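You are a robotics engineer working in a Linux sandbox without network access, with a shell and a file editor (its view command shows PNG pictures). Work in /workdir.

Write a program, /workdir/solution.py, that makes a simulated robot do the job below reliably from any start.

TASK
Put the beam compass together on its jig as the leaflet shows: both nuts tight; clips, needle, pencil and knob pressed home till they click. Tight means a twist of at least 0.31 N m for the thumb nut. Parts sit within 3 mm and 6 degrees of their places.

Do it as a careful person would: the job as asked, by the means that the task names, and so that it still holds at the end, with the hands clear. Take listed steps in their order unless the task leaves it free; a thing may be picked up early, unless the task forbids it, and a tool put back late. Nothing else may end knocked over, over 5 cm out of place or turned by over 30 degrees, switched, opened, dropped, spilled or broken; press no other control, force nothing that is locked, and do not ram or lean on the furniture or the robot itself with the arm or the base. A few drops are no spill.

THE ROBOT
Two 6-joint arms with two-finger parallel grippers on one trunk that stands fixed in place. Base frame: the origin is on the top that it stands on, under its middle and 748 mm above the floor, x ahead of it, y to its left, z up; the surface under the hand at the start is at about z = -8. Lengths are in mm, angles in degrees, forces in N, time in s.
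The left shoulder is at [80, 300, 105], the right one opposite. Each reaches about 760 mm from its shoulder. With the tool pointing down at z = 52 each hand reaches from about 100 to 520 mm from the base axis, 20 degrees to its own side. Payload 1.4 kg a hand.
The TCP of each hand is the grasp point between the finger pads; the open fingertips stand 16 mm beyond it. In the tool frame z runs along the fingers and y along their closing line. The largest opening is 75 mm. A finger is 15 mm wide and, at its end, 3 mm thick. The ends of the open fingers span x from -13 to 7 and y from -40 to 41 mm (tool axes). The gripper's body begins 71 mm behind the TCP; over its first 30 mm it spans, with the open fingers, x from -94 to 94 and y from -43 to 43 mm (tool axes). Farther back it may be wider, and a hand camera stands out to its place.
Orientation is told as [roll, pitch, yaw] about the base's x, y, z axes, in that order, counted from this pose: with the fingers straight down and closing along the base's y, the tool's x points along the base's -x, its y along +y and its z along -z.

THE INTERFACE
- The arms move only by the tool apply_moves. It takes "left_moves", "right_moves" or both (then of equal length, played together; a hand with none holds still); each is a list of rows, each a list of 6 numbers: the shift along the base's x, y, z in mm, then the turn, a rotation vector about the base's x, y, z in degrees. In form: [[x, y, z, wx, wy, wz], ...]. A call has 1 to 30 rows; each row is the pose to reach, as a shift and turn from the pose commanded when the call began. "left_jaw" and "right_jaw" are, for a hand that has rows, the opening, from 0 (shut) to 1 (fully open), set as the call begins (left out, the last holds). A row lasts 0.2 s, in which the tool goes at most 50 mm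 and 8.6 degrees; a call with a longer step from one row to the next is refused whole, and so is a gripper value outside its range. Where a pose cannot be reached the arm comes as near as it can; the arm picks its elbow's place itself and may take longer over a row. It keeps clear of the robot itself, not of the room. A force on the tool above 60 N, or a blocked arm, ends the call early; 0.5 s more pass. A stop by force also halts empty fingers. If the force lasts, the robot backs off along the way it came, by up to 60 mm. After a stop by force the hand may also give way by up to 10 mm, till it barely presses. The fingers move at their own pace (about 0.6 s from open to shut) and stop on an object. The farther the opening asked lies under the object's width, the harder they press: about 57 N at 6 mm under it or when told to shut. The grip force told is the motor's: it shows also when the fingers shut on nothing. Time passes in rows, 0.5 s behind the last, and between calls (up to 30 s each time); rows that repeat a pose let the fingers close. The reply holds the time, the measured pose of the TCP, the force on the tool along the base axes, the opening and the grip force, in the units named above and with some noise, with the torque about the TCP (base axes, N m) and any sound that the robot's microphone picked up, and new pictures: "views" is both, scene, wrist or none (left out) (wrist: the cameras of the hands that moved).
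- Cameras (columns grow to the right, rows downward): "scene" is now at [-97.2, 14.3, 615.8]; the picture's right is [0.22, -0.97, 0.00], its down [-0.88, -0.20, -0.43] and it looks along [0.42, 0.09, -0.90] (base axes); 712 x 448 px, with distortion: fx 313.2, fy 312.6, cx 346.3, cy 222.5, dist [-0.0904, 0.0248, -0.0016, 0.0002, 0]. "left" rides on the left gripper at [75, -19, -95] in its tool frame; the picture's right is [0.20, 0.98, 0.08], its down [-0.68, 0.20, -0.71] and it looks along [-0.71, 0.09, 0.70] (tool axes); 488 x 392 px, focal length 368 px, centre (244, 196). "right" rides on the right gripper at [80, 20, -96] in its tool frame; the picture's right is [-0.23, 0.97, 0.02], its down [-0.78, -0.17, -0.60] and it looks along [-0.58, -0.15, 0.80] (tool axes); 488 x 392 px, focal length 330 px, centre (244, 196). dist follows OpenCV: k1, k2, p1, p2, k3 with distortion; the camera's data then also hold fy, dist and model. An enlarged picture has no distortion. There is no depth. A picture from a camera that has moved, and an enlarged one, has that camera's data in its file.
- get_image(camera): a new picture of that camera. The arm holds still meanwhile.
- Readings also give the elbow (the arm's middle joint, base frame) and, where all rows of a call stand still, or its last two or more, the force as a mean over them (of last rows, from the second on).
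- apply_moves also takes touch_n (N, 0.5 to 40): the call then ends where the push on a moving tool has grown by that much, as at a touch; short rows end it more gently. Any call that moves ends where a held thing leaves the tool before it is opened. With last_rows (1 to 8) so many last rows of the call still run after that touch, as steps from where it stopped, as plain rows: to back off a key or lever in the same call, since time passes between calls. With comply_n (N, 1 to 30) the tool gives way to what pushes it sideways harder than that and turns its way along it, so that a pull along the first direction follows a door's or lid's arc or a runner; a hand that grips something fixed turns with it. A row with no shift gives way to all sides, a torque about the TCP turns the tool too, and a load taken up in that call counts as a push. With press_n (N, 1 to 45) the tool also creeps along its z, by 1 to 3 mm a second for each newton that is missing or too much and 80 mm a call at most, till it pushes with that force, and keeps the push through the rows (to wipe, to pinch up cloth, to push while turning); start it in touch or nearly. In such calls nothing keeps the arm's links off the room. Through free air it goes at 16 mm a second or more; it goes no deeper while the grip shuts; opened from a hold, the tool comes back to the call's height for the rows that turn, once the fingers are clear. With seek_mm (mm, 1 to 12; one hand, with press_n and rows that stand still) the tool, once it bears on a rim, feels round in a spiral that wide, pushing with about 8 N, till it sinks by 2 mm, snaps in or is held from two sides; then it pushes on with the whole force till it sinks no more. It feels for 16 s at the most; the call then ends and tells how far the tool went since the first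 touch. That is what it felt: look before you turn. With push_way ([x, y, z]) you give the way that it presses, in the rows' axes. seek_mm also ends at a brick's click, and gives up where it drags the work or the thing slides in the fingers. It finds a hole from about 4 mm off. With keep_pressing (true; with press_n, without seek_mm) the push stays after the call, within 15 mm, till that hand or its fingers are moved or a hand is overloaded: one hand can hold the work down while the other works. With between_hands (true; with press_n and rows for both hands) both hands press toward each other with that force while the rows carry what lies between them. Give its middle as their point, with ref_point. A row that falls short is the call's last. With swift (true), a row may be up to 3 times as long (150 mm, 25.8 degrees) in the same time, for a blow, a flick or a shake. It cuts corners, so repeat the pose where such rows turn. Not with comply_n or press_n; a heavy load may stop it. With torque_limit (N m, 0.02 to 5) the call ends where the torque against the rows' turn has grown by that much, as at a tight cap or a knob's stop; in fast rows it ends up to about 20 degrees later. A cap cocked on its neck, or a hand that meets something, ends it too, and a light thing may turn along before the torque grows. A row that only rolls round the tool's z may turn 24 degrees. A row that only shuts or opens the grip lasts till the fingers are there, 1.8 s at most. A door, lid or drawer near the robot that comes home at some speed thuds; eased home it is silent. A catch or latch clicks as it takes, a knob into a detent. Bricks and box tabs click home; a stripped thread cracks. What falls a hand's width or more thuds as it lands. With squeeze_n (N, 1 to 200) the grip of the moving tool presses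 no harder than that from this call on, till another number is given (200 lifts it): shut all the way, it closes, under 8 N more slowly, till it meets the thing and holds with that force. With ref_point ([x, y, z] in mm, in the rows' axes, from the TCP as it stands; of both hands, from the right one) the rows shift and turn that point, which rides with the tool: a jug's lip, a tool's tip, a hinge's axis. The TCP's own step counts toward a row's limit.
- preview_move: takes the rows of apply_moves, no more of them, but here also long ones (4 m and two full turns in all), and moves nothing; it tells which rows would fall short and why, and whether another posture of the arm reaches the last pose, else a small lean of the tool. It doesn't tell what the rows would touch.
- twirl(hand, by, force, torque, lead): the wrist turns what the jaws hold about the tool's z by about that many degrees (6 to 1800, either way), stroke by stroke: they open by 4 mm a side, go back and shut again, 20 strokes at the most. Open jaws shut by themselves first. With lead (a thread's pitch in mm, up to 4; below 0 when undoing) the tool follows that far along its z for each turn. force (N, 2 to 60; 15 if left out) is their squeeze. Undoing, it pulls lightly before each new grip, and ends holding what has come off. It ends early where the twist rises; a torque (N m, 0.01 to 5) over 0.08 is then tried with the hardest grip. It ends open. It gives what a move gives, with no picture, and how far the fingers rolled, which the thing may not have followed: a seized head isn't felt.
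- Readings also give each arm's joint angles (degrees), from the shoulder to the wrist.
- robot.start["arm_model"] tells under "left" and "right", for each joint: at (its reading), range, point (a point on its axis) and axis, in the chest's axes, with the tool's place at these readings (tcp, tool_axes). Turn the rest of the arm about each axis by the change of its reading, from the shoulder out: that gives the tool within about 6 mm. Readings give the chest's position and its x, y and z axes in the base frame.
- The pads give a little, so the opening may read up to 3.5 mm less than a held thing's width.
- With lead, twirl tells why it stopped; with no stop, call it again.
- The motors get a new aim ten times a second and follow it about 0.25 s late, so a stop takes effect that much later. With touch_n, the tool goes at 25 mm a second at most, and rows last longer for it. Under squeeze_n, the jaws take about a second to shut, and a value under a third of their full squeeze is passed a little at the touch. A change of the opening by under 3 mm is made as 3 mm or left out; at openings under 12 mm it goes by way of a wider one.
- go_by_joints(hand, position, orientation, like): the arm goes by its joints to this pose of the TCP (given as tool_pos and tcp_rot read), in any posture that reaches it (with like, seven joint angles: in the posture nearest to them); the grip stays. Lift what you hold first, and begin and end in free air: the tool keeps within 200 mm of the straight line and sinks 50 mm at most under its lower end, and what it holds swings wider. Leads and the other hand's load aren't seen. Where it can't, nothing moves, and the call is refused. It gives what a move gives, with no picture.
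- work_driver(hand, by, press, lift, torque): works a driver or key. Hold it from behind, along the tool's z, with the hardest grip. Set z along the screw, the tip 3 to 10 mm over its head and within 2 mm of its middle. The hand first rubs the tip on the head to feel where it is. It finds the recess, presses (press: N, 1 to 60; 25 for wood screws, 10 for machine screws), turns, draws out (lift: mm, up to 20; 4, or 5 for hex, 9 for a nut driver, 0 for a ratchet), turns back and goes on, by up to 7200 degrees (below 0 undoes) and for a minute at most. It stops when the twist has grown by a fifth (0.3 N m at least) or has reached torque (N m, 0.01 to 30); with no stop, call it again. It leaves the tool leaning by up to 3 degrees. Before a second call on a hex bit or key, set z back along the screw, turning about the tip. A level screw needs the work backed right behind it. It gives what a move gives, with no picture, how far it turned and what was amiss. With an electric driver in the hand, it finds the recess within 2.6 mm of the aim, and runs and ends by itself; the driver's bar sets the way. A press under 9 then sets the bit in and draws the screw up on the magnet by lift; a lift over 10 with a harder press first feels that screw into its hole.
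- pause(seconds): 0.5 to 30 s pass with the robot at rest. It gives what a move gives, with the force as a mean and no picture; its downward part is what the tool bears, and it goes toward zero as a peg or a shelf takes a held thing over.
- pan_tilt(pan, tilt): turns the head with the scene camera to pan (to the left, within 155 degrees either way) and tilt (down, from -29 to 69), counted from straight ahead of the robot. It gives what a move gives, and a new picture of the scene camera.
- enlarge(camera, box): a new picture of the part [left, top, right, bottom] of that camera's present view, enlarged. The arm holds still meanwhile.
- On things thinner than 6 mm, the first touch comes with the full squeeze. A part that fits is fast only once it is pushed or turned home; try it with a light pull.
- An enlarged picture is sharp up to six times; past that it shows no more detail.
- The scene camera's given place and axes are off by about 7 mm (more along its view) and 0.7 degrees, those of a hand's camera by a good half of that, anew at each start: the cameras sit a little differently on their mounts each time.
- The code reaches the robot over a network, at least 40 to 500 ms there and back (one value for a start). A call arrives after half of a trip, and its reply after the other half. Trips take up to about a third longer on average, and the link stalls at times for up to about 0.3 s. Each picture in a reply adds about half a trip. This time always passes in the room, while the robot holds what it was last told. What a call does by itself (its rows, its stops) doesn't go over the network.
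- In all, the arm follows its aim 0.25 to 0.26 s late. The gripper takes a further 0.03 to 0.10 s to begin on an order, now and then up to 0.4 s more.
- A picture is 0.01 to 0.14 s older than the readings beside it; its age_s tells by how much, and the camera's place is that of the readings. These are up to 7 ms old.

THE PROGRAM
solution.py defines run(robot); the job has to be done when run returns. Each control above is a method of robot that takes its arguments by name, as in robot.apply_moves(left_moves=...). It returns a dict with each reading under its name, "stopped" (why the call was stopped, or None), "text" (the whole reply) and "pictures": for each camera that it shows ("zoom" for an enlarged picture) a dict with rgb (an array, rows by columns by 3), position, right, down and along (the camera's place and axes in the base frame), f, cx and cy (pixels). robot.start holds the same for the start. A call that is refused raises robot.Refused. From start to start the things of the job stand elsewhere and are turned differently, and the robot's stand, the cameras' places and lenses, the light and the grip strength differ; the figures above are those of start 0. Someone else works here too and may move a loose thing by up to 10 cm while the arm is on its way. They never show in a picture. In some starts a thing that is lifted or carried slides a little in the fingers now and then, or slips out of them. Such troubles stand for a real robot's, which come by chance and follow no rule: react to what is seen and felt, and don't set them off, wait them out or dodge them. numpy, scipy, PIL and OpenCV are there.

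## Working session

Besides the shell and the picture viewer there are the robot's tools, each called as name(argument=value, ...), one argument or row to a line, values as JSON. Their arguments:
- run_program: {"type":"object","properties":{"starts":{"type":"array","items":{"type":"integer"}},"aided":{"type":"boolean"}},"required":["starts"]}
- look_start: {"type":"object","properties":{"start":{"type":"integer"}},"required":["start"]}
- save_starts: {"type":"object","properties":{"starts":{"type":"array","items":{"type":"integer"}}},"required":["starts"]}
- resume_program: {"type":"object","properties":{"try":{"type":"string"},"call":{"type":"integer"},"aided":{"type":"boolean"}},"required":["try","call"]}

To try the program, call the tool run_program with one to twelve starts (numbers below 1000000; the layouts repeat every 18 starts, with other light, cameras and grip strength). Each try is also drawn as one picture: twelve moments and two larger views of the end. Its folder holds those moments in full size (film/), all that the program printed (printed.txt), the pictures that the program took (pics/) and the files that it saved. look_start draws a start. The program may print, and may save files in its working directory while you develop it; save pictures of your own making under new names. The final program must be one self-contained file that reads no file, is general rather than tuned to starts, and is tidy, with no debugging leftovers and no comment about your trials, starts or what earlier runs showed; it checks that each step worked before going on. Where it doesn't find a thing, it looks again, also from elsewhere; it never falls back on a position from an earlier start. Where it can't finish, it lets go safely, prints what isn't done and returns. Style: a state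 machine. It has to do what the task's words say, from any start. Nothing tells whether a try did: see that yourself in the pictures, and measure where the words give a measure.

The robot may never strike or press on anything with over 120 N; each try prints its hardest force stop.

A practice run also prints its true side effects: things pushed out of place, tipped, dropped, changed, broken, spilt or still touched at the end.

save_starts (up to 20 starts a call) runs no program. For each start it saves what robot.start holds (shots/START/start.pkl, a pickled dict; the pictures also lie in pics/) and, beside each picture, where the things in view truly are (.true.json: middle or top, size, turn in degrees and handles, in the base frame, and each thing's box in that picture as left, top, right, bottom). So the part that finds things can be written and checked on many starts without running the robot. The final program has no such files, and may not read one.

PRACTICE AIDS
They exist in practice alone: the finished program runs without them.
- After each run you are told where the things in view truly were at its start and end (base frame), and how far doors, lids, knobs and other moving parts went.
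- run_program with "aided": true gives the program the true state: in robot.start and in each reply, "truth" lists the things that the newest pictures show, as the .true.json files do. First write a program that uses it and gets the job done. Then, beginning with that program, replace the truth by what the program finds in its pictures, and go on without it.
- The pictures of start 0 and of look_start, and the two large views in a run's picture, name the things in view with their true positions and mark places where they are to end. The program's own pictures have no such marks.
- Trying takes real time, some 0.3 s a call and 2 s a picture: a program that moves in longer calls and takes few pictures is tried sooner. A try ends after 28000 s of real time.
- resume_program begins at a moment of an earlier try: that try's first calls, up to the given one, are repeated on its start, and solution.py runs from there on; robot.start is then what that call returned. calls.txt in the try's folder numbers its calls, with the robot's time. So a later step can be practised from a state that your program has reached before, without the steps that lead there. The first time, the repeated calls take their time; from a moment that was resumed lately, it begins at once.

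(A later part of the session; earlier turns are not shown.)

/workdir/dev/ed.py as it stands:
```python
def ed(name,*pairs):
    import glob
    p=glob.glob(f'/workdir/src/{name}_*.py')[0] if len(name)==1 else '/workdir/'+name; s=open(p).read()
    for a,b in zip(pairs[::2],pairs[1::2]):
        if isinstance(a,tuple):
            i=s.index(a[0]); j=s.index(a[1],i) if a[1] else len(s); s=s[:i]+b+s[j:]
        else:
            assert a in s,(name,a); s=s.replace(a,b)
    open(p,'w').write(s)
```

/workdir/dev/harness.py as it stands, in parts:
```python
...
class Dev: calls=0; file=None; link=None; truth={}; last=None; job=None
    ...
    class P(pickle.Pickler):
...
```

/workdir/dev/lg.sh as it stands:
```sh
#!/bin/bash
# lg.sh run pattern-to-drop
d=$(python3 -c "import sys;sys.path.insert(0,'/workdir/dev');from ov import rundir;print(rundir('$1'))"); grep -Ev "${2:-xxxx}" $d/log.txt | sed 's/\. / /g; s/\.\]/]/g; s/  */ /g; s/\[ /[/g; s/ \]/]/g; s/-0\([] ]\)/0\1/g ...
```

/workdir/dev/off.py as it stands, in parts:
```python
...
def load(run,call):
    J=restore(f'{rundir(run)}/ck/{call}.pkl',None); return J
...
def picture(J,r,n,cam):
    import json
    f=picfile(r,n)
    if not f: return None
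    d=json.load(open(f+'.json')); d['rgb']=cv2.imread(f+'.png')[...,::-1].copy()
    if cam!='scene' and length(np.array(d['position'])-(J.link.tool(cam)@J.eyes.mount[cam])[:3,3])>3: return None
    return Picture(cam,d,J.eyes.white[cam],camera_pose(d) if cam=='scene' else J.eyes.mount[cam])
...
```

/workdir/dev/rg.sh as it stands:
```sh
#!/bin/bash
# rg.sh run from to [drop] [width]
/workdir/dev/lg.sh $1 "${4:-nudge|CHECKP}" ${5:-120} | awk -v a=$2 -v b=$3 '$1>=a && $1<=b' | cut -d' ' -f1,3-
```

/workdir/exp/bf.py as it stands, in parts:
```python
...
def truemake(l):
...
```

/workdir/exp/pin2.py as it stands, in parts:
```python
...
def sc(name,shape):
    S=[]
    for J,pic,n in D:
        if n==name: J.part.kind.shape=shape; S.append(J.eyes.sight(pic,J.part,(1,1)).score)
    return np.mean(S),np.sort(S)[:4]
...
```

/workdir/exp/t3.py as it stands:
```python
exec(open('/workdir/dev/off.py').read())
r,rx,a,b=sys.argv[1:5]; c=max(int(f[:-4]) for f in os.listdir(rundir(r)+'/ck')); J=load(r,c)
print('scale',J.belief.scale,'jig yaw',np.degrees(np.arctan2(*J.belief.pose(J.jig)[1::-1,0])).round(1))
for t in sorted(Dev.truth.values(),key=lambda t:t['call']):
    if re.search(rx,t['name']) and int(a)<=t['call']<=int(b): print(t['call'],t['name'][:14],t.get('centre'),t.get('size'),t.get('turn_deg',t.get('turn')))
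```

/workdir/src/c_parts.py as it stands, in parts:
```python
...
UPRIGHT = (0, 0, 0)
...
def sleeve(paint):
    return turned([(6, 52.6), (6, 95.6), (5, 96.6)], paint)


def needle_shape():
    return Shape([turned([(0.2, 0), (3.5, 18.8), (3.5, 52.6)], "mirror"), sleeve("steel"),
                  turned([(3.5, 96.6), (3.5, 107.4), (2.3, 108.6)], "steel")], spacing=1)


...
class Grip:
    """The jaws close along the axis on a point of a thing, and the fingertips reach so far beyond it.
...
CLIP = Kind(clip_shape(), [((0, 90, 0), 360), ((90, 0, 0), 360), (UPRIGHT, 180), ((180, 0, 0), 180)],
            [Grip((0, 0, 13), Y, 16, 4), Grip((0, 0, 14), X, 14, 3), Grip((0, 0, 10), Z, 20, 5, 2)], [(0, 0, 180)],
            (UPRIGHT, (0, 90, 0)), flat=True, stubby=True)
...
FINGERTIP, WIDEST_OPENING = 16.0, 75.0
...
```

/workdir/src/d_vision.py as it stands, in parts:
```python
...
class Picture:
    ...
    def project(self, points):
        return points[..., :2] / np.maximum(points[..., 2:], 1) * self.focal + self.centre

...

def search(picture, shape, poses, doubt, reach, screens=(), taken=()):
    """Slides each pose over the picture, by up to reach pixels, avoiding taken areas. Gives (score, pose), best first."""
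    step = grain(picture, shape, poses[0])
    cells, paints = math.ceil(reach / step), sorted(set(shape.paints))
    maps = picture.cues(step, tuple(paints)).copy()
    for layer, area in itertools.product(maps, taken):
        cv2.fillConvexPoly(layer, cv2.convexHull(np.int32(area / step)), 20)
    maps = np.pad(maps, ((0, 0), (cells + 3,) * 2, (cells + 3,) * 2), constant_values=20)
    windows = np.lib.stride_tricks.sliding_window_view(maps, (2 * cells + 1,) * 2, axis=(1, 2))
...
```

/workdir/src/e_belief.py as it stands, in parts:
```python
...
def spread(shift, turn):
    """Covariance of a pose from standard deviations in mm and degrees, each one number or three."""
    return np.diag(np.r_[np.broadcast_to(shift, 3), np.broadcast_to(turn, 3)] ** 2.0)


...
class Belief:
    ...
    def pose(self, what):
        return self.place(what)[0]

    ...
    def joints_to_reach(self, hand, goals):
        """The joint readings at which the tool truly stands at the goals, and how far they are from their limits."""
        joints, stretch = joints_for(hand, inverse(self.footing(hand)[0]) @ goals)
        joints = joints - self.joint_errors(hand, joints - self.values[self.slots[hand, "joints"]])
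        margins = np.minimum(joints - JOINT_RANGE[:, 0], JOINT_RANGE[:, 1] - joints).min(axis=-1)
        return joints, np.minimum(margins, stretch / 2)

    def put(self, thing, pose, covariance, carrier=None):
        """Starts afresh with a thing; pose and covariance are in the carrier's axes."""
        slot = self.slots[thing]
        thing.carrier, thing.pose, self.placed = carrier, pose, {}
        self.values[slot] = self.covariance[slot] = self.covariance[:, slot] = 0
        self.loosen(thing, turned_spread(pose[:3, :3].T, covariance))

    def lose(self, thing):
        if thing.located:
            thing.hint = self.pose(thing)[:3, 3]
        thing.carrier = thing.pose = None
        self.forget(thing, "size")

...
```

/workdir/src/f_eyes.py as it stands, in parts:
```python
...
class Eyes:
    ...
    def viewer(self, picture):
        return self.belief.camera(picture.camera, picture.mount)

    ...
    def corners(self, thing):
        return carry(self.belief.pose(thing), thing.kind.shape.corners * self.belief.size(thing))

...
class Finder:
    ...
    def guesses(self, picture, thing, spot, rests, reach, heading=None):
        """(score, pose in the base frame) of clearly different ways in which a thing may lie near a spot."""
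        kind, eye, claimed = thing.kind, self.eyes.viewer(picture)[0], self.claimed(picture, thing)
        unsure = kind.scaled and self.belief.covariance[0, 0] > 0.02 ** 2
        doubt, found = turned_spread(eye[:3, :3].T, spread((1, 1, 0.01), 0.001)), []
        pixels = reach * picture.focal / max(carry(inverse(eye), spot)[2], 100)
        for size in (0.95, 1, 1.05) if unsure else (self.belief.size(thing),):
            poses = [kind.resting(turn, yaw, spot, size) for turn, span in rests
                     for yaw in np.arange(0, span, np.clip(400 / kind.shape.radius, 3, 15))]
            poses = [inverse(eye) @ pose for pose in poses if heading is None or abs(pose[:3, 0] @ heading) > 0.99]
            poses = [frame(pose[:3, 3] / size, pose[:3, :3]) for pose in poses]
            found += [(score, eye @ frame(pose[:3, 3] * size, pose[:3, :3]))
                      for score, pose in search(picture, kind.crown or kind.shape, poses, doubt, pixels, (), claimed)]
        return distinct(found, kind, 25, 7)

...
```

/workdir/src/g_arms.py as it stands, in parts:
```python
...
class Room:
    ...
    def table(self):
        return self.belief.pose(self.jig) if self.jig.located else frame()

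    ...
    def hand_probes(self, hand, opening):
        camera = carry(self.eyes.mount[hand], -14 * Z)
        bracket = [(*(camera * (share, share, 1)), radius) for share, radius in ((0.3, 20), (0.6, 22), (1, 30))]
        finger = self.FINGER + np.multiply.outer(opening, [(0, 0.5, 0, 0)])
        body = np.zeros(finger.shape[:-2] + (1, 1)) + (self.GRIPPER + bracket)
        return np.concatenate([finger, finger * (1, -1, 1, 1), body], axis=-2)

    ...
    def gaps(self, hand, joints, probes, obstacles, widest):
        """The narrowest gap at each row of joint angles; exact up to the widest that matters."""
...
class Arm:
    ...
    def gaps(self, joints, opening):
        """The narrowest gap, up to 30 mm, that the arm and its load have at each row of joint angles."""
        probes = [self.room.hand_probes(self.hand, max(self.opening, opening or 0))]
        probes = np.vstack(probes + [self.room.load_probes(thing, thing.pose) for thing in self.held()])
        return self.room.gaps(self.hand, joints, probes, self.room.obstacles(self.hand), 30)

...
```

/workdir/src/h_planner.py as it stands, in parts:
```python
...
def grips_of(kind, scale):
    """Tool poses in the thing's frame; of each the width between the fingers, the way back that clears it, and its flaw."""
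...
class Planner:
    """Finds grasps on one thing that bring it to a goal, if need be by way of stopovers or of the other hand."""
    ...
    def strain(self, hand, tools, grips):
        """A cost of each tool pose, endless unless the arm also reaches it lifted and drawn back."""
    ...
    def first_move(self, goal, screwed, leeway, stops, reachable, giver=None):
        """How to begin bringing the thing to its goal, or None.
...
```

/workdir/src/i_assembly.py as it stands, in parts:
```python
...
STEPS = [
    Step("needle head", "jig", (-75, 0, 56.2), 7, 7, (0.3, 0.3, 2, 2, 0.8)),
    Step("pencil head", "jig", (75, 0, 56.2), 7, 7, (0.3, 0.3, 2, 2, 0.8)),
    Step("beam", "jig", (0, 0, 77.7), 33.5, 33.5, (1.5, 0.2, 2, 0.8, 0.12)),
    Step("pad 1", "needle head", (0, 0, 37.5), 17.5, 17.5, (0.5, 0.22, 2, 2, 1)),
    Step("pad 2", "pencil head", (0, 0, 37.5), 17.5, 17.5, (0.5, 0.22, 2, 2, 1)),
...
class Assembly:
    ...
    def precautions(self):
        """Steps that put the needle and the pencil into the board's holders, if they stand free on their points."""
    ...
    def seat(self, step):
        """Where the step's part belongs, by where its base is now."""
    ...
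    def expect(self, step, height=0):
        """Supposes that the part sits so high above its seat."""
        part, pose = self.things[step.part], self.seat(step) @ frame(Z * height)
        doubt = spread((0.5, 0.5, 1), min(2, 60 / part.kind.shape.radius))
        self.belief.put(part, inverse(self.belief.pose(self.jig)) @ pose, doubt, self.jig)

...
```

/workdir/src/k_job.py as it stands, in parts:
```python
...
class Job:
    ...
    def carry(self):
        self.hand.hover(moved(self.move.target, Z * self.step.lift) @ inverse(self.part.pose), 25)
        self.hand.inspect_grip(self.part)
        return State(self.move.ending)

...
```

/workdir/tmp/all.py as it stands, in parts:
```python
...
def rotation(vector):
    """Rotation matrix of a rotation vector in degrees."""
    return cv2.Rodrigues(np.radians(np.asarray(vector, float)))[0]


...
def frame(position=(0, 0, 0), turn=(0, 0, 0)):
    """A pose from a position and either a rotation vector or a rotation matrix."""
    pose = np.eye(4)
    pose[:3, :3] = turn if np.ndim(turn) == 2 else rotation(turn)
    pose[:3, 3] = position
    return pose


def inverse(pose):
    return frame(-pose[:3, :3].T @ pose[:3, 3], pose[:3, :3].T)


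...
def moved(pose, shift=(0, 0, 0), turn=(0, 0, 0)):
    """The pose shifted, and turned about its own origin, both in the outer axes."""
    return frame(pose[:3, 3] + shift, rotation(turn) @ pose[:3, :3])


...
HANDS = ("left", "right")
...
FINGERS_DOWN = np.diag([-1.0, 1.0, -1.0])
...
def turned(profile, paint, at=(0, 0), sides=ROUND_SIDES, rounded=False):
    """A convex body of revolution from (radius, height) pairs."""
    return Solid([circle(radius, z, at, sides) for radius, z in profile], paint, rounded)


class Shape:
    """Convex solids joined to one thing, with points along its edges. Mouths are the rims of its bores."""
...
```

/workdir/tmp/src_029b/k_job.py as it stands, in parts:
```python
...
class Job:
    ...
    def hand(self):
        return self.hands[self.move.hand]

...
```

resume_program(
  try="042_start154",
  call=1181,
  aided=true,
)

```text
start 154: the program ran to its end; ended at 2533 s after 436 calls; force stops 0; side effects: none; picture: runs/044_start154/film.png
truly, at the start (base frame, mm): needle head middle [366.0, 181.0, 16.0], turned 109.0 degrees; pencil head middle [336.0, 416.0, 25.0], turned -133.0 degrees; compass beam middle [293.0, -145.0, 6.0], turned 6.0 degrees; pressure pad middle [254.0, 369.0, 11.0], turned -81.0 degrees; pressure pad middle [266.0, 290.0, 11.0], turned 88.0 degrees; thumb nut middle [208.0, 344.0, 6.0], turned 125.0 degrees; end clip middle [277.0, -245.0, 5.0], turned 104.0 degrees; thumb nut middle [327.0, 272.0, 6.0], turned 81.0 degrees; end clip middle [230.0, -199.0, -3.0], turned 84.0 degrees; compass needle middle [266.0, -186.0, 49.0], turned 72.0 degrees; holder pencil middle [279.0, -216.0, 57.0], turned -100.0 degrees; wooden knob middle [396.0, -36.0, 1.0], turned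 36.0 degrees; beam board middle [375.0, -203.0, 20.0], turned -84.0 degrees; head board middle [265.0, 330.0, -1.0], turned -81.0 degrees; white t-shirt middle [437.0, -474.0, 29.0], its own corners (two of the hem, then the upper outer ends) [[427.0, -412.0, -4.0], [441.0, -474.0, -4.0], [350.0, -527.0, -4.0], [506.0, -414.0, -4.0]], the middle of its top edge [447.0, -564.0, -2.0], 19% lying open; laundry tray middle [431.0, -474.0, 20.0], turned -81.0 degrees
truly, at the end (base frame, mm): needle head middle [277.0, 140.0, 68.0], turned -81.0 degrees; pencil head middle [298.0, 2.0, 68.0], turned -81.0 degrees; compass beam middle [300.0, 74.0, 70.0], turned -81.0 degrees; pressure pad middle [289.0, 142.0, 81.0], turned 97.0 degrees; thumb nut middle [289.0, 142.0, 91.0], turned 109.0 degrees; end clip middle [284.0, 176.0, 74.0], turned 99.0 degrees; thumb nut middle [311.0, 4.0, 92.0], turned 120.0 degrees; end clip middle [316.0, -29.0, 74.0], turned -81.0 degrees; compass needle middle [262.0, 138.0, 64.0], turned 16.0 degrees; holder pencil middle [283.0, 0.0, 69.0], turned -134.0 degrees; wooden knob middle [262.0, 138.0, 118.0], turned 87.0 degrees; white t-shirt middle [437.0, -474.0, 29.0], its own corners (two of the hem, then the upper outer ends) [[427.0, -412.0, -4.0], [441.0, -474.0, -4.0], [350.0, -527.0, -4.0], [506.0, -414.0, -4.0]], the middle of its top edge [447.0, -564.0, -2.0], 19% lying open; head board middle [265.0, 330.0, -1.0], turned -81.0 degrees; laundry tray middle [431.0, -474.0, 20.0], turned -81.0 degrees; beam board middle [385.0, -204.0, 20.0], turned -84.0 degrees; flag middle [300.0, 610.0, 9.0], its own corners [[284.0, 531.0, -5.0], [239.0, 621.0, -9.0], [233.0, 687.0, -9.0], [400.0, 592.0, -8.0]], 36% lying open
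truly, parts that move: light switch rocker turns from -7 (shut) to 7 (open) degrees: 7 at the start, 7 to 7 on the way, 7 at the end
TAKE: the needle is not where it should be
The compass is assembled.
```

```bash
cd /workdir && dev/rg.sh 044:154 1181 1990 'nudge|see |CHECKP|tipped|push|follow| miss|aim' 110 | head -60
```

```text
1183 exam scene needle 0.1 [250 -178 4] up [0 1 -0.1]
1184 exam scene needle 0.36 [275 -215 61] up [0 0 1]
1190 exam scene needle 0.15 [63 -325 19] up [-0.1 1 -0.2]
1191 exam scene needle 0.07 [55 -341 22] up [0 1 0]
1192 exam scene needle 0.34 [57 -368 -4] up [-0.1 1 -0.1]
1193 exam scene needle 0.3 [436 -425 5] up [0 1 -0.2]
1194 exam scene needle 0.25 [411 -437 9] up [0 1 0.2]
1203 exam scene needle 0.07 [284 -535 5] up [0 1 -0.2]
1204 exam scene needle 0.27 [422 -396 7] up [0 1 0.2]
1205 exam scene needle 0.01 [284 -511 2] up [0.1 1 -0.2]
1206 exam scene needle 0.3 [420 -396 8] up [0 1 0]
1207 exam scene needle 0.29 [363 -485 6] up [0 1 0.2]
1209 exam right needle 0.06 [290 -138 3] up [0 1 0]
1210 exam right needle 0.32 [277 -216 61] up [0 0 1]
1212 exam right needle 0.03 [357 -131 14] up [0 1 0]
1213 exam right needle 0 [397 -174 3] up [0 1 0]
1214 exam right needle 0 [376 -188 3] up [0 1 0]
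1215 exam right needle 0.43 [308 -64 8] up [0 1 0]
1216 exam right needle 0.24 [416 -271 5] up [0.1 1 -0.2]
1219 exam left needle 0.49 [280 -214 58] up [0 0 1]
1220 exam left needle 0.62 [352 -256 10] up [0 1 0]
1229 exam settle needle [0 0.1 0.2]
1229 PLAN needle right insert cost 27.3 open 31 lean 16/75 cpu 3.4
1231 PLAN needle right set_down cost 32.8 open 31 lean 8/8 cpu 3.0
1245 PLAN needle right set_down cost 24.3 open 0 lean 7/7 cpu 2.6
1252 dip 7.5 6.7 [-1 -3.2 1.2]
1268 exam left needle 0.64 [186 60 -2] up [0.1 1 0]
1268 exam settle needle [0.3 -1.1 -0.7]
1268 PLAN needle left insert cost 16.7 open 31 lean 37/53 cpu 2.5
1272 PLAN needle left insert cost 17.3 open 31 lean 37/53 cpu 1.0
1279 TROUBLE take the needle is not where it should be
1292 exam scene needle 0.19 [275 129 19] up [0.2 1 0]
1293 exam scene needle 0.26 [235 -196 12] up [-0.1 1 0]
1295 exam scene needle 0.32 [273 -215 62] up [0 0 1]
1301 exam scene needle 0.69 [207 118 3] up [0 1 -0.1]
1302 exam scene needle 0.48 [207 118 0] up [0.2 1 0]
1303 exam scene needle 0.71 [211 120 -6] up [-0.1 1 0]
1304 exam scene needle 0.33 [241 35 5] up [0.1 1 -0.2]
1305 exam scene needle 0.23 [246 -33 12] up [0 1 0]
1313 exam settle needle [0 0 0.1]
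1313 PLAN needle left insert cost 24.0 open 19 lean 39/53 cpu 1.7
1317 PLAN needle left insert cost 23.0 open 19 lean 32/60 cpu 1.0
1331 PLAN needle left insert cost 8.9 open 0 lean 31/60 cpu 0.3
1349 dip 11.9 11.2 [-0.3 -0.2 0.7]
1353 INSERT needle [-0.3 -0.1 24.2 0.1 2.5 0]
1357 PLACE needle [0.2 -0.5 3.1 -0.1 -0.3 0]
1359 VERIFY needle [-0.1 -0.3 1.8 0 0 0]
1370 PLAN needle right insert cost 13.4 open 26 lean 38/0 cpu 1.1
1385 CALL apply_moves {'swift': False} heard: snap
1391 PLAN needle left insert cost 4.8 open 31 lean 23/0 cpu 1.4
1393 VERIFY needle [-0.1 -0.1 -0.1 -0.1 0.2 0]
1408 exam settle pencil [0.7 -0.4 -1]
1408 PLAN pencil right insert cost 3.2 open 31 lean 15/15 cpu 0.9
1410 PLAN pencil right insert cost 3.1 open 31 lean 15/15 cpu 0.7
1424 PLAN pencil right insert cost 1.8 open 0 lean 15/15 cpu 0.3
1445 dip 12.8 13.9 [0.2 1 0.1]
1446 INSERT pencil [0.2 -0.3 22.2 -1 -1.2 0]
1450 PLACE pencil [0.2 0.1 4.8 0.1 0.1 0]
1452 VERIFY pencil [0.1 0.3 1.9 0.1 0 0]
1465 PLAN pencil left insert cost 15.8 open 26 lean 30/0 cpu 0.7
```

```bash
cd /workdir && python3 exp/t3.py 044:154 'compass needle' 1245 1300 | cut -c1-150 | head -40; dev/rg.sh 044:154 1250 1282 'nudge|CHECKP|tipped|push|follow|jig|head|board|beam|nut|pad' 120
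```

```text
scale 0.9275808460458771 jig yaw -81.1
1245 compass needle [349.0, -264.0, 66.0] [11.0, 11.0, 101.0] None
1246 compass needle [285.0, -52.0, 162.0] [11.0, 11.0, 101.0] None
1249 compass needle [183.0, 54.0, 81.0] [11.0, 11.0, 101.0] None
1251 compass needle [185.0, 53.0, 3.0] [11.0, 11.0, 101.0] None
1252 compass needle [185.0, 52.0, -3.0] [11.0, 11.0, 101.0] None
1276 compass needle [187.0, 52.0, -4.0] [11.0, 11.0, 101.0] None
1251 miss [-0.89 0.58 1.26 -0.11 0.11 -0.27] F [-0.4 -5.9 -0.4]
1251 aim 1 0.5
1252 dip 7.5 6.7 [-1 -3.2 1.2]
1255 see right needle True [0.70 e0.70 b0.70 c1.00 sh0.84 su1] d 2.6mm 1.3deg
1257 see scene needle True [0.65 e0.68 b0.68 c1.00 sh0.33 su8] [0.77 e0.79 b0.79 c1.00 sh0.28 su8] d 8.9mm 2.3deg
1267 see left needle False [0.30 e0.33 b0.33 c1.00 sh1.00 su8] [0.45 e0.46 b0.46 c1.00 sh1.00 su2] d 0.0mm 0.0deg
1268 exam left needle 0.64 [186 60 -2] up [0.1 1 0]
1268 see left needle True [0.64 e0.64 b0.64 c1.00 sh1.00 su0] [0.64 e0.64 b0.64 c1.00 sh1.00 su0] d 0.2mm 0.4deg
1268 exam settle needle [0.3 -1.1 -0.7]
1268 PLAN needle left insert cost 16.7 open 31 lean 37/53 cpu 2.5
1272 PLAN needle left insert cost 17.3 open 31 lean 37/53 cpu 1.0
1276 see left needle True [0.66 e0.66 b0.66 c1.00 sh1.00 su1] [0.67 e0.67 b0.67 c1.00 sh1.00 su0] d 0.2mm 0.5deg
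1278 see left needle False [0.01 e0.01 b0.01 c1.00 sh1.00 su0] [0.05 e0.11 b0.11 c1.00 sh0.96 su20] d 0.0mm 0.0deg
1279 see left needle False [0.04 e0.09 b0.09 c0.99 sh0.85 su16] [0.02 e0.07 b0.07 c0.99 sh0.69 su16] d 0.0mm 0.0de
1279 TROUBLE take the needle is not where it should be
```

```bash
cd /workdir && cat > exp/nd.py <<'E'
exec(open('/workdir/dev/off.py').read())
J=load('042:154',1181); B=J.belief; t=J.part; ims=[]
print(t.hint,t.located)
for n in range(1183,1204):
    pic=picture(J,'044:154',n,'scene')
    if pic is None: continue
    eye=inverse(J.eyes.viewer(pic)[0]); p=pic.project(carry(eye,np.array([352,-258,10.])))
    if np.all(p>30) and np.all(p<pic.size-30):
        print(n,p,pic.size,[(round(s,2),carry(q,t.kind.shape.middle).round()) for s,q in J.finder.guesses(pic,t,np.array([400,-300,-5.]),t.kind.rests[1:],140)]); ims.append(pic.rgb[...,::-1])
cv2.imwrite('a.png',np.hstack(ims[:2]))
E
python3 exp/nd.py
```

```text
[ 266.64 -183.93   -0.39] False
1183 [573.99 153.47] [712 449] [(0.68, array([ 373., -277.,    1.])), (0.68, array([ 363., -277.,    1.])), (0.65, array([ 406., -275.,    1.])), (0.62, array([ 363., -274.,    1.])), (0.53, array([ 379., -279.,    1.])), (0.53, array([ 243., -211.,    1.])), (0.5, array([ 417., -276.,    1.]))]
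1184 [400.96 122.62] [712 449] [(0.55, array([ 382., -278.,    1.])), (0.52, array([ 247., -238.,    1.])), (0.51, array([ 355., -266.,    1.])), (0.51, array([ 249., -264.,    1.])), (0.5, array([ 248., -254.,    1.])), (0.48, array([ 405., -278.,    1.])), (0.48, array([ 426., -343.,    1.]))]
1185 [536.84  97.74] [712 449] [(0.56, array([ 432., -406.,    1.])), (0.55, array([ 471., -394.,    1.])), (0.52, array([ 244., -214.,    1.])), (0.52, array([ 355., -266.,    1.])), (0.5, array([ 245., -212.,    1.])), (0.5, array([ 247., -276.,    1.])), (0.48, array([ 491., -403.,    1.]))]
1187 [190.6  139.15] [712 449] [(0.59, array([ 377., -287.,    1.])), (0.57, array([ 355., -266.,    1.])), (0.52, array([ 393., -441.,    1.])), (0.52, array([ 246., -223.,    1.])), (0.51, array([ 357., -126.,    1.])), (0.5, array([ 374., -128.,    1.])), (0.5, array([ 362., -356.,    1.]))]
1188 [556.48 130.24] [712 449] [(0.59, array([ 409., -415.,    1.])), (0.57, array([ 375., -286.,    1.])), (0.56, array([ 351., -265.,    1.])), (0.54, array([ 397., -442.,    1.])), (0.52, array([ 247., -224.,    1.])), (0.51, array([ 359., -129.,    1.])), (0.51, array([ 366., -126.,    1.]))]
1189 [362.74 283.6 ] [712 449] [(0.6, array([ 394., -442.,    1.])), (0.59, array([ 411., -417.,    1.])), (0.59, array([ 433., -400.,    1.])), (0.56, array([ 378., -289.,    1.])), (0.55, array([ 356., -266.,    1.])), (0.54, array([ 458., -392.,    1.])), (0.54, array([ 470., -389.,    1.]))]
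```

View /workdir/tmp/a.png

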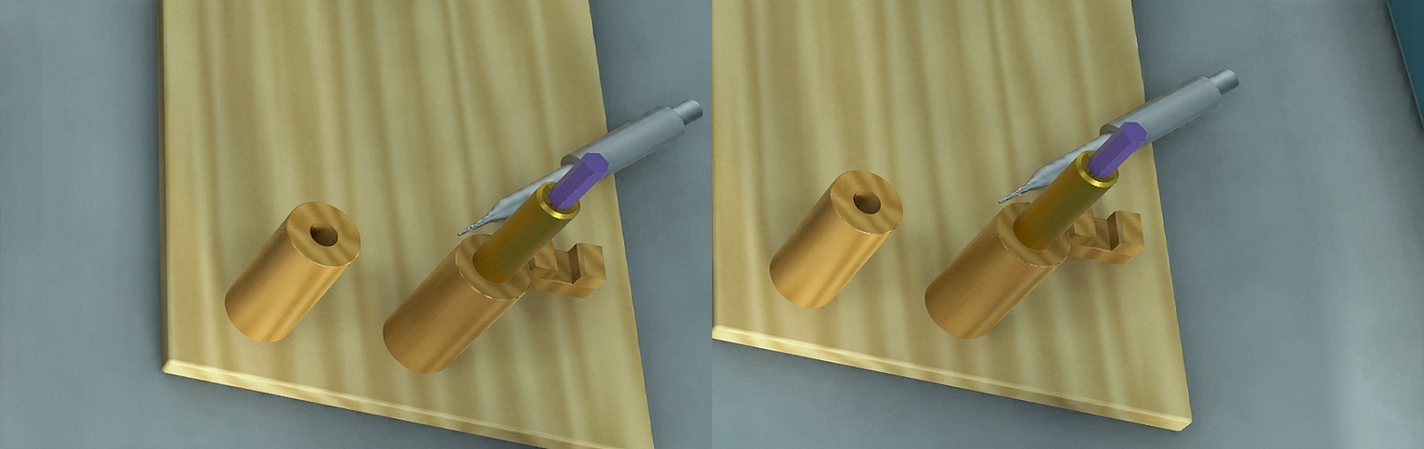

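```bash
cd /workdir && cat > /tmp/e.py <<'E'
exec(open('/workdir/dev/ed.py').read())
ed('f','''        pixels = reach * picture.focal''','''        shape = kind.crown if kind.crown and rests[0][0] == UPRIGHT else kind.shape
        pixels = reach * picture.focal''','search(picture, kind.crown or kind.shape, poses','search(picture, shape, poses')
E
python3 /tmp/e.py; python3 exp/nd.py | cut -c1-200; sed -i '/^name=sys.argv/,$d' exp/pin2.py; cat >> exp/pin2.py <<'E'
print(sc('needle',needle_shape()))
for r,a,b in ((.9,9,16),(.9,10,18),(1.2,10,16),(.9,8,15),(1.1,11,19)):
    print(r,a,b,sc('needle',Shape([turned([(0.2, 0), (r, a)], "mirror"),turned([(r, a), (3.5, b), (3.5, 52.6)], "mirror"),*needle_shape().solids[1:]],spacing=1)))
E
python3 exp/pin2.py; cat exp/pl2.py; python3 exp/map.py 5 14
```

```text
[ 266.64 -183.93   -0.39] False
1183 [573.99 153.47] [712 449] [(0.61, array([ 314., -283.,    1.])), (0.59, array([ 307., -284.,    1.])), (0.56, array([ 243., -208.,    1.])), (0.53, array([ 361., -272.,    1.])), (0.52, array([ 2
1184 [400.96 122.62] [712 449] [(0.53, array([ 248., -230.,    1.])), (0.53, array([ 248., -226.,    1.])), (0.52, array([ 315., -284.,    1.])), (0.51, array([ 359., -269.,    1.])), (0.49, array([ 3
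1185 [536.84  97.74] [712 449] [(0.56, array([ 249., -231.,    1.])), (0.55, array([ 449., -400.,    1.])), (0.55, array([ 244., -195.,    1.])), (0.55, array([ 338., -363.,    1.])), (0.54, array([ 2
1187 [190.6  139.15] [712 449] [(0.59, array([ 380., -128.,    1.])), (0.56, array([ 337., -365.,    1.])), (0.55, array([ 377., -129.,    1.])), (0.55, array([ 329., -366.,    1.])), (0.55, array([ 2
1188 [556.48 130.24] [712 449] [(0.59, array([ 367., -129.,    1.])), (0.57, array([ 337., -365.,    1.])), (0.56, array([ 248., -241.,    1.])), (0.56, array([ 329., -366.,    1.])), (0.56, array([ 3
1189 [362.74 283.6 ] [712 449] [(0.6, array([ 347., -132.,    1.])), (0.58, array([ 338., -364.,    1.])), (0.58, array([ 390., -443.,    1.])), (0.57, array([ 455., -461.,    1.])), (0.57, array([ 24
(np.float64(0.7488014234274302), array([0.62, 0.63, 0.68, 0.69]))
0.9 9 16 (np.float64(0.7366656058191974), array([0.61, 0.62, 0.66, 0.68]))
0.9 10 18 (np.float64(0.7453752436752732), array([0.61, 0.65, 0.67, 0.68]))
1.2 10 16 (np.float64(0.7387240050337802), array([0.61, 0.62, 0.64, 0.68]))
0.9 8 15 (np.float64(0.73163175632055), array([0.61, 0.63, 0.66, 0.67]))
1.1 11 19 (np.float64(0.7561512499512604), array([0.61, 0.64, 0.68, 0.69]))
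import sys; args=sys.argv[1:]; sys.argv=sys.argv[:1]
exec(open('/workdir/exp/bf.py').read().replace("if __name__=='__main__':","if 0:").replace('args=sys.argv[1:];',''))
for l in map(int,args):
    J=truemake(l); B=J.belief; o=[]; t0=time.process_time()
    for s in J.assembly.precautions()+STEPS:
        t=J.things[s.part]; w=''
        for k in range(5):
            if s.part.split()[-1].isdigit() and s.part[0]!='c' or 'head' in s.part: break
            P=lambda lw:Planner(J.room,t,s.lift).first_move(J.assembly.seat(s),s.fastening=='screw',lw,k,lambda *a:True)
            m=P(2) or (w:=w+'!') and P(6)
            if m is None: w+='NONE'; break
            f=lambda p:f"{angle_between(p[:3,2],-Z)*(1 if p[2,0]<0.02 else -1):.0f}"
            w+=(f"{m.cost:.0f}" if k==0 else '>')+m.hand[0].upper()+(f"{f(B.pose(t)@m.tool)}/{f(m.target@m.tool)}" if m.cost>8 or k else '')
            if s.fastening=='stow' and m.ending!='insert': w+='skip'; break
            B.put(t,m.place,spread(1,1))
            if m.ending=='insert': break
        if s.fastening!='stow': J.assembly.expect(s)
        if w: o.append('^'*(s.fastening=='stow')+s.part[0]+w)
    print(l,*o,f'{time.process_time()-t0:.0f}s',flush=True)
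5 needle[ -53. -130.    9.] up1.00 pencil[  13. -104.   11.] up1.00
14 needle[  -9. -112.   11.] up1.00 pencil[ -43. -110.   11.] up1.00
```

View /workdir/tmp/a.png

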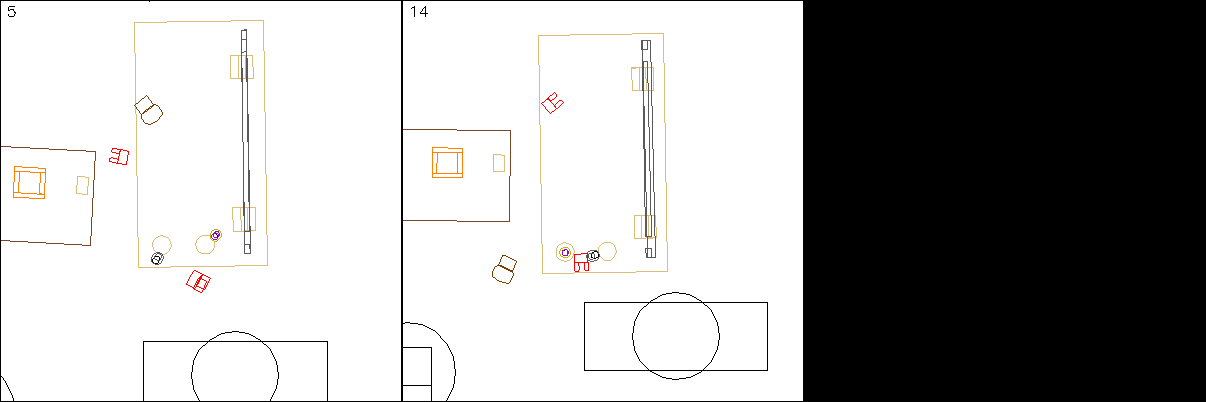

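```bash
cd /workdir && cat > /tmp/e.py <<'E'
exec(open('/workdir/dev/ed.py').read())
ed('f','''        shape = kind.crown if kind.crown and rests[0][0] == UPRIGHT else kind.shape
''','','search(picture, shape, poses','search(picture, kind.crown or kind.shape, poses')
ed('c','''    return Shape([turned([(0.2, 0), (3.5, 18.8), (3.5, 52.6)], "mirror"), sleeve("steel"),
                  turned(''','''    return Shape([turned([(0.2, 0), (1.1, 11)], "mirror"), turned([(1.1, 11), (3.5, 18.8), (3.5, 52.6)], "mirror"),
                  sleeve("steel"), turned(''')
E
python3 /tmp/e.py; cat > exp/sh.py <<'E'
import sys; args=sys.argv[1:]; sys.argv=sys.argv[:1]
exec(open('/workdir/exp/bf.py').read().replace("if __name__=='__main__':","if 0:").replace('args=sys.argv[1:];',''))
l=int(args[0]); J=truemake(l); B=J.belief
for s in J.assembly.precautions(): B.put(J.things[s.part],J.assembly.seat(s),spread(1,1))
for s in STEPS[:7]: J.assembly.expect(s)
s=min(STEPS[7:9],key=lambda s:B.pose(J.things[s.part])[0,3]); t=J.things[s.part]; b=J.things['beam board']
ride=[b,J.things['needle'],J.things['pencil']]+[t]*(l==14); P0={x.name:B.pose(x) for x in ride}
def plan(tag):
    o=[]
    for lw in (2,6):
        m=Planner(J.room,t,s.lift).first_move(J.assembly.seat(s),False,lw,0,lambda *a:True)
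        o.append('none' if m is None else f'{m.hand[0]} {m.ending[:3]} c{m.cost:.0f} op{m.opening-m.width:.0f} z{(B.pose(t)@m.tool)[:3,2].round(1)} x{(B.pose(t)@m.tool)[:3,0].round(1)}')
        if m: break
    print(l,tag,*o,flush=True)
for d in ((0,0),(20,0),(40,0),(30,-25),(0,-40),(35,15)):
    for x in ride: B.put(x,moved(P0[x.name],(*d,0)),spread(1,1))
    plan(d)
for x in ride: B.put(x,P0[x.name],spread(1,1))
for n in('needle','pencil'): B.lose(J.things[n])
plan('no pins')
E
(python3 exp/sh.py 5 > tmp/s5 & python3 exp/sh.py 14 > tmp/s14; wait); cat tmp/s5 tmp/s14;  dev/lg.sh 042:158 'nudge|see |CHECKP|tipped|push|follow| miss|aim|dip|wind' 130 | grep -i "clip" | head -30
```

```text
5 (0, 0) none none
5 (20, 0) none none
5 (40, 0) r set c43 op12 z[-0.3  0.3 -0.9] x[-0.6  0.7  0.4]
5 (30, -25) none none
5 (0, -40) none r set c54 op27 z[-0.7 -0.1 -0.7] x[-0.7 -0.1  0.7]
5 (35, 15) r set c41 op13 z[-0.4  0.4 -0.8] x[-0.7  0.4  0.6]
5 no pins none r set c46 op12 z[-0.4  0.1 -0.9] x[-0.9  0.2  0.5]
14 (0, 0) none r set c72 op12 z[ 0.7 -0.3 -0.7] x[ 0.7 -0.2  0.7]
14 (20, 0) none l set c53 op24 z[ 0.7 -0.3 -0.6] x[-0.7 -0.3 -0.6]
14 (40, 0) none l set c47 op24 z[ 0.2 -0.3 -0.9] x[1.  0.3 0.1]
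14 (30, -25) none r set c53 op24 z[-0.3  0.5 -0.8] x[-0.3  0.7  0.6]
14 (0, -40) none none
14 (35, 15) l set c50 op15 z[ 0.3 -0.3 -0.9] x[0.8 0.5 0.1]
14 no pins none r set c43 op24 z[-0.3 -0.1 -0.9] x[-0.2 -1.   0.2]
62 60s exam scene clip 1 0.79 [145 -195 3] up [-1 0 0]
63 60s exam scene clip 2 0.88 [320 -162 3] up [-1 0 0]
767 1093s exam right clip 1 0.86 [143 -200 12] up [-1 0 0]
767 1093s exam settle clip 1 [-0.7 0.2 1]
767 1093s PLAN clip 1 right set_down cost 39.6 open 39 lean 25/15 cpu 7.1
767 1093s TROUBLE plan no hand can bring the clip 1 to its place
782 1106s exam scene clip 1 0.86 [142 -199 13] up [-1 0 0]
783 1106s exam scene clip 1 0.12 [231 -107 25] up [-0.2 -0.2 -1]
784 1106s exam scene clip 1 0.1 [235 -55 25] up [0 0 1]
785 1106s exam scene clip 1 0.87 [317 -164 13] up [-1 0 0]
792 1126s exam left clip 1 0.87 [317 -164 12] up [-1 0 0]
792 1126s exam settle clip 1 [-0.7 0.5 0.5]
792 1126s PLAN clip 1 left set_down cost 23.7 open 39 lean 30/45 cpu 6.8
794 1126s PLAN clip 1 left set_down cost 28.1 open 39 lean 30/45 cpu 4.7
815 1149s PLAN clip 1 left set_down cost 14.2 open 0 lean 31/44 cpu 1.4
835 1176s exam left clip 1 0.89 [342 26 6] up [0 0 1]
835 1176s exam settle clip 1 [0 0.2 0.4]
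835 1176s PLAN clip 1 left insert cost 1.9 open 35 lean 15/15 cpu 1.0
837 1176s PLAN clip 1 left insert cost 1.7 open 35 lean 15/15 cpu 0.1
851 1190s PLAN clip 1 left insert cost 0.8 open 0 lean 15/17 cpu 0.0
866 1204s INSERT clip 1 [-0.7 -0.4 1.4 -2.6 2.2 0.7]
868 1208s PLACE clip 1 [-0.7 -0.5 1.3 -2.6 2.2 0.7]
870 1208s VERIFY clip 1 [0.3 -0.1 1.4 0.3 -0.5 -1.3]
884 1231s PLAN clip 1 right insert cost 7.6 open 26 lean 29/0 cpu 0.7
914 1269s PLAN clip 1 left insert cost 1.5 open 35 lean 23/0 cpu 0.5
916 1269s VERIFY clip 1 [-0.6 -0.2 0.1 0.4 1.7 -0.5]
927 1281s exam scene clip 2 0.85 [142 -200 12] up [-1 0 0]
934 1297s exam right clip 2 0.85 [144 -200 12] up [-1 0 0.1]
934 1297s exam settle clip 2 [-1 0 0.9]
934 1297s PLAN clip 2 right insert cost 37.4 open 42 lean 22/67 cpu 4.6
```

```bash
cd /workdir && grep -n "ARM_FOOT =\|JOINT_RANGE =" -A1 src/*.py; cat > exp/sh2.py <<'E'
import sys; args=sys.argv[1:]; sys.argv=sys.argv[:1]
exec(open('/workdir/exp/bf.py').read().replace("if __name__=='__main__':","if 0:").replace('args=sys.argv[1:];',''))
l=int(args[0]); J=truemake(l); B=J.belief
for s in J.assembly.precautions(): B.put(J.things[s.part],J.assembly.seat(s),spread(1,1))
for s in STEPS[:7]: J.assembly.expect(s)
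s=min(STEPS[7:9],key=lambda s:B.pose(J.things[s.part])[0,3]); t=J.things[s.part]; P=Planner(J.room,t,s.lift)
C=J.eyes.corners(t); mid=C.mean(0); floor=C[:,2].min(); print(mid,floor,C[:,2].max(),B.pose(J.things['needle'])[:3,3],B.pose(J.things['pencil'])[:3,3])
turns=np.array([rotation(rotation(Z*a)@X*lean)@rotation(Z*r)@FINGERS_DOWN for lean in(0,15,30,42,54) for a in range(0,360 if lean else 1,20) for r in range(0,360,20)])
for a in range(0,360,30):
    d=rotation(Z*a)@X; tip=mid-d*(((mid-C)@d).max()+8); tip[2]=floor+6
    T=np.array([frame(tip-R[:,2]*FINGERTIP,R) for R in turns]); o=[]
    for h in HANDS:
        c=P.strain(h,T,np.zeros(len(T),int)); k=np.flatnonzero(c<np.inf)
        if not len(k): continue
        g=J.room.gaps(h,B.joints_to_reach(h,T[k])[0],J.room.hand_probes(h,0),P.obstacles,5); k=k[g>1]
        if len(k): b=k[c[k].argmin()]; o.append(f'{h} n{len(k)} c{c[b]:.0f} z{T[b][:3,2].round(1)} x{T[b][:3,0].round(1)}')
    print(l,a,tip.round(),*o)
E
(python3 exp/sh2.py 5 > tmp/s5 & python3 exp/sh2.py 14 > tmp/s14; wait); cat tmp/s5 tmp/s14
```

```text
src/a_geometry.py:88:ARM_FOOT = {"left": np.array([60.0, 300.0, 105.0]), "right": np.array([60.0, -300.0, 105.0])}
src/a_geometry.py-89-LINKS = np.array([[0, 0, 0], [20, 0, 0], [0, 0, 264], [245, 0, 60], [0, 0, -74], [0, 0, 0]], float)
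--
src/a_geometry.py:91:JOINT_RANGE = np.array([[-145, 145], [-88, 118], [-88, 85], [-178, -2], [-88, 88], [-118, 118]], float)
src/a_geometry.py-92-FINGERS_DOWN = np.diag([-1.0, 1.0, -1.0])
[ 162.56 -261.82   -1.61] -12.55573061499652 8.893901055060313 [ 204.4  -218.58    2.4 ] [ 205.16 -266.83    2.39]
5 0 [ 144. -262.   -7.]
5 30 [ 147. -271.   -7.]
5 60 [ 155. -275.   -7.]
5 90 [ 163. -280.   -7.]
5 120 [ 172. -279.   -7.]
5 150 [ 178. -271.   -7.]
5 180 [ 184. -262.   -7.]
5 210 [ 182. -250.   -7.]
5 240 [ 173. -243.   -7.]
5 270 [ 163. -238.   -7.] left n1 c4 z[ 0.2 -0.6 -0.7] x[-0.9 -0.3  0. ] right n4 c3 z[ 0.2 -0.6 -0.7] x[-0.9 -0.3  0. ]
5 300 [ 151. -242.   -7.] left n1 c4 z[ 0.2 -0.6 -0.7] x[-0.9 -0.3  0. ] right n2 c3 z[ 0.2 -0.6 -0.7] x[-0.9 -0.3  0. ]
5 330 [ 147. -253.   -7.] left n1 c4 z[ 0.2 -0.6 -0.7] x[-0.9 -0.3  0. ] right n1 c4 z[ 0.2 -0.6 -0.7] x[-0.9 -0.3  0. ]
[ 138.91 -195.13   12.02] 5.430889108182662 18.62676130370381 [ 154.39 -223.77    7.93] [ 152.74 -177.32    8.02]
14 0 [ 124. -195.   11.] left n16 c3 z[-0.  -0.5 -0.9] x[ 1. -0. -0.] right n18 c1 z[ 0.2 -0.2 -1. ] x[ 0.5 -0.8  0.3]
14 30 [ 124. -204.   11.] left n10 c4 z[-0.  -0.7 -0.7] x[ 1. -0.  0.] right n6 c5 z[ 0.1 -0.2 -1. ] x[ 0.8 -0.6  0.2]
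14 60 [ 130. -210.   11.] left n2 c4 z[-0.  -0.7 -0.7] x[ 1. -0.  0.]
14 90 [ 139. -211.   11.] left n3 c7 z[ 0.2 -0.6 -0.7] x[ 0.9 -0.2  0.4]
14 120 [ 149. -213.   11.]
14 150 [ 158. -206.   11.] left n4 c2 z[-0.3 -0.4 -0.9] x[-0.9  0.4  0.2] right n27 c1 z[-0.5 -0.1 -0.9] x[-0.8 -0.3  0.5]
14 180 [ 160. -195.   11.] left n1 c4 z[-0.6 -0.3 -0.7] x[-0.8  0.1  0.6] right n45 c1 z[-0.5 -0.1 -0.9] x[-0.8 -0.3  0.5]
14 210 [ 158. -184.   11.]
14 240 [ 149. -177.   11.]
14 270 [ 139. -179.   11.] left n1 c5 z[ 0.2 -0.6 -0.7] x[ 0.2  0.8 -0.6] right n1 c1 z[ 0.2 -0.5 -0.9] x[-0.2 -0.9  0.4]
14 300 [ 130. -180.   11.] left n32 c2 z[-0.  -0.5 -0.9] x[ 0.9  0.3 -0.2] right n37 c0 z[ 0.2 -0.2 -1. ] x[ 0.5 -0.8  0.3]
14 330 [ 124. -187.   11.] left n23 c2 z[-0.  -0.5 -0.9] x[ 1. -0. -0.] right n32 c0 z[ 0.2 -0.2 -1. ] x[ 0.5 -0.8  0.3]
```

```bash
cd /workdir && ls runs/042_start149/film | head -20; python3 - <<'E'
import cv2,glob,numpy as np
ims=[]
for s in (149,158):
    fs=sorted(glob.glob(f'/workdir/runs/042_start{s}/pics/*scene.png')); ims.append(cv2.imread(fs[1]))
cv2.imwrite('/workdir/tmp/a.png',np.hstack(ims))
E
```

```text
00_0s.png
01_63s.png
02_123s.png
03_254s.png
04_399s.png
05_682s.png
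06_840s.png
07_1160s.png
08_1403s.png
09_1651s.png
10_1716s.png
11_1857s.png
```

View /workdir/tmp/a.png

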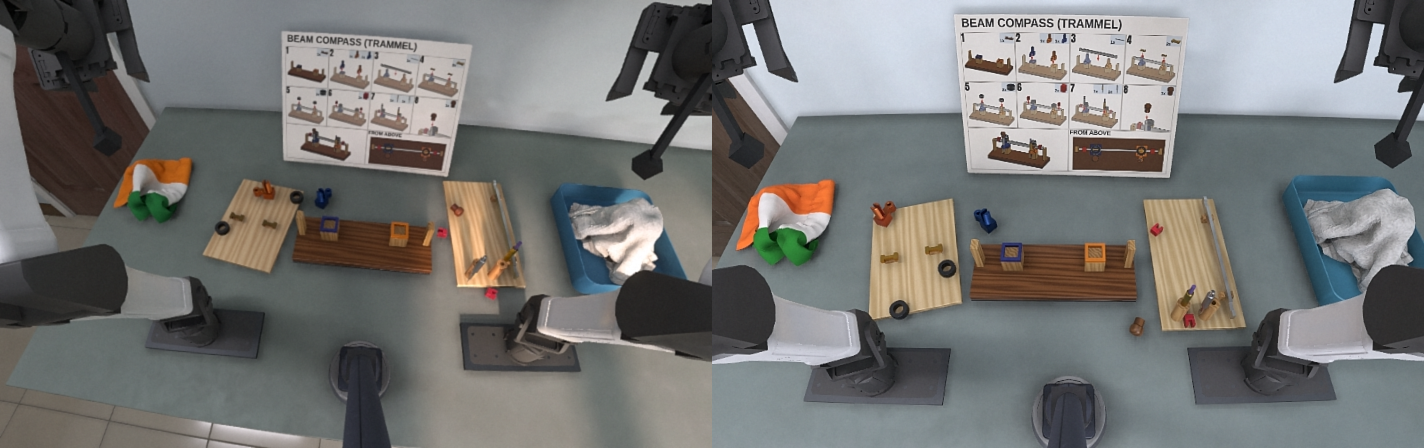

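```bash
cd /workdir && python3 - <<'E'
s=open('/workdir/exp/sh.py').read()
s=s[:s.index('for d in')]+'''
G=list(CLIP.grips)
for extra in([],[Grip((0,0,6),Y,16,4,2),Grip((0,0,6),X,14,3,2)]):
  CLIP.grips=G+extra; grips_of.cache_clear()
  for d in ((40,0),(60,0),(80,0),(100,0)):
    for x in ride: B.put(x,moved(P0[x.name],(*d,0)),spread(1,1))
    plan((d,len(extra)))
'''
s=s.replace("def plan","C=J.eyes.corners(t); print(carry(inverse(J.room.table()),C)[:,2].min(),B.pose(t).round(2),B.scale)\ndef plan")
open('/workdir/exp/sh3.py','w').write(s)
E
(python3 exp/sh3.py 5 > tmp/s5 & python3 exp/sh3.py 14 > tmp/s14; wait); cat tmp/s5 tmp/s14; cat exp/bf.py | head -30
```

```text
-3.5204280408619937 [[  -0.82   -0.35    0.45  159.74]
 [   0.36    0.3     0.88 -267.37]
 [  -0.44    0.89   -0.12   -0.85]
 [   0.      0.      0.      1.  ]] 0.9555483471850172
5 ((40, 0), 0) r set c43 op12 z[-0.3  0.3 -0.9] x[-0.6  0.7  0.4]
5 ((60, 0), 0) r set c38 op24 z[-0.3  0.4 -0.8] x[-0.6  0.6  0.5]
5 ((80, 0), 0) r set c38 op24 z[-0.3  0.4 -0.8] x[-0.6  0.6  0.5]
5 ((100, 0), 0) r set c38 op24 z[-0.3  0.4 -0.8] x[-0.6  0.6  0.5]
5 ((40, 0), 2) r set c43 op12 z[-0.3  0.3 -0.9] x[-0.6  0.7  0.4]
5 ((60, 0), 2) r set c38 op24 z[-0.3  0.4 -0.8] x[-0.6  0.6  0.5]
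5 ((80, 0), 2) r set c38 op24 z[-0.3  0.4 -0.8] x[-0.6  0.6  0.5]
5 ((100, 0), 2) r set c38 op24 z[-0.3  0.4 -0.8] x[-0.6  0.6  0.5]
8.51391368608942 [[  -0.01   -0.04    1.    132.82]
 [  -0.01    1.      0.04 -195.4 ]
 [  -1.     -0.01   -0.01   12.06]
 [   0.      0.      0.      1.  ]] 0.927912326521605
14 ((40, 0), 0) none l set c47 op24 z[ 0.2 -0.3 -0.9] x[1.  0.3 0.1]
14 ((60, 0), 0) l set c51 op15 z[ 0.3 -0.3 -0.9] x[0.8 0.5 0.1]
14 ((80, 0), 0) l set c42 op15 z[ 0.3 -0.3 -0.9] x[0.8 0.5 0.1]
14 ((100, 0), 0) l set c40 op15 z[ 0.3 -0.3 -0.9] x[0.8 0.5 0.1]
14 ((40, 0), 2) l set c46 op8 z[ 0.1 -0.3 -0.9] x[1.  0.  0.1]
14 ((60, 0), 2) r set c42 op8 z[ 0.3 -0.3 -0.9] x[1.  0.  0.3]
14 ((80, 0), 2) l set c39 op12 z[ 0.2 -0.3 -0.9] x[1.  0.3 0.1]
14 ((100, 0), 2) l set c37 op12 z[ 0.4 -0.3 -0.9] x[0.9 0.3 0.3]
import sys; args=sys.argv[1:]; sys.argv=sys.argv[:1]
exec(open('/workdir/exp/pl.py').read())
import json
NAMES={'compass needle':['needle'],'holder pencil':['pencil'],'end clip':['clip 1','clip 2'],'wooden knob':['knob'],'beam board':['beam board'],'compass jig':['jig'],'thumb nut':['nut 1','nut 2'],'pressure pad':['pad 1','pad 2'],'head board':['head board']}
def truemake(l):
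    J=make(l); B=J.belief
    T=[t for f in glob.glob(f'/workdir/shots/{l}/pics/*.true.json') for t in json.load(open(f))['things']]
    for t in T:
        if t['name'] in NAMES:
            th=min((J.things[n] for n in NAMES[t['name']]),key=lambda th:length(B.pose(th)[:3,3]-t['centre']))
            p=B.pose(th); d=t['centre']-carry(p,th.kind.shape.middle*B.scale)
            if th.name=='jig': d[2]+=3
            if th.name=='head board': d[2]=0
            if length(d)<40: B.put(th,moved(p,d),spread(1,1))
    for n in('jig','head board'): p=B.pose(J.things[n]).copy(); p[2,3]=B.pose(J.things['beam board'])[2,3]; B.put(J.things[n],p,spread(1,1))
    return J
if __name__=='__main__':
  for l in map(int,args):
    J=truemake(l); B=J.belief
    for s in STEPS[:7]: J.assembly.expect(s)
    t=min((J.things[n] for n in('clip 1','clip 2')),key=lambda t:B.pose(t)[0,3]); P=B.pose(t); m=J.eyes.corners(t).mean(0)
    seats=[B.pose(J.things['beam board'])@frame(np.array(s)*B.scale) for s in BOARD_SEATS[NEEDLE]]
    print('L',l,m.round(),'axis yaw',np.degrees(np.arctan2(P[1,2],P[0,2])).round(),'holders',[s[:2,3].round() for s in seats])
    G=np.array([(d,le,sp) for d in range(0,360,10) for le in range(0,56,5) for sp in range(0,360,10) if le or not d])
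    R=np.array([rotation(Z*d)@rotation(Y*le)@rotation(Z*sp)@FINGERS_DOWN for d,le,sp in G]); ok=np.abs(R[:,2,1])<0.4; G,R=G[ok],R[ok]
    tools=np.array([frame(m-r[:,2]*14,r) for r in R])
    for case in('asis','holders','gone'):
        for n in('needle','pencil'):
            th=J.things[n]
            if case=='holders': B.put(th,min(seats,key=lambda s:length((s-B.pose(th))[:3,3])),spread(1,1))
```

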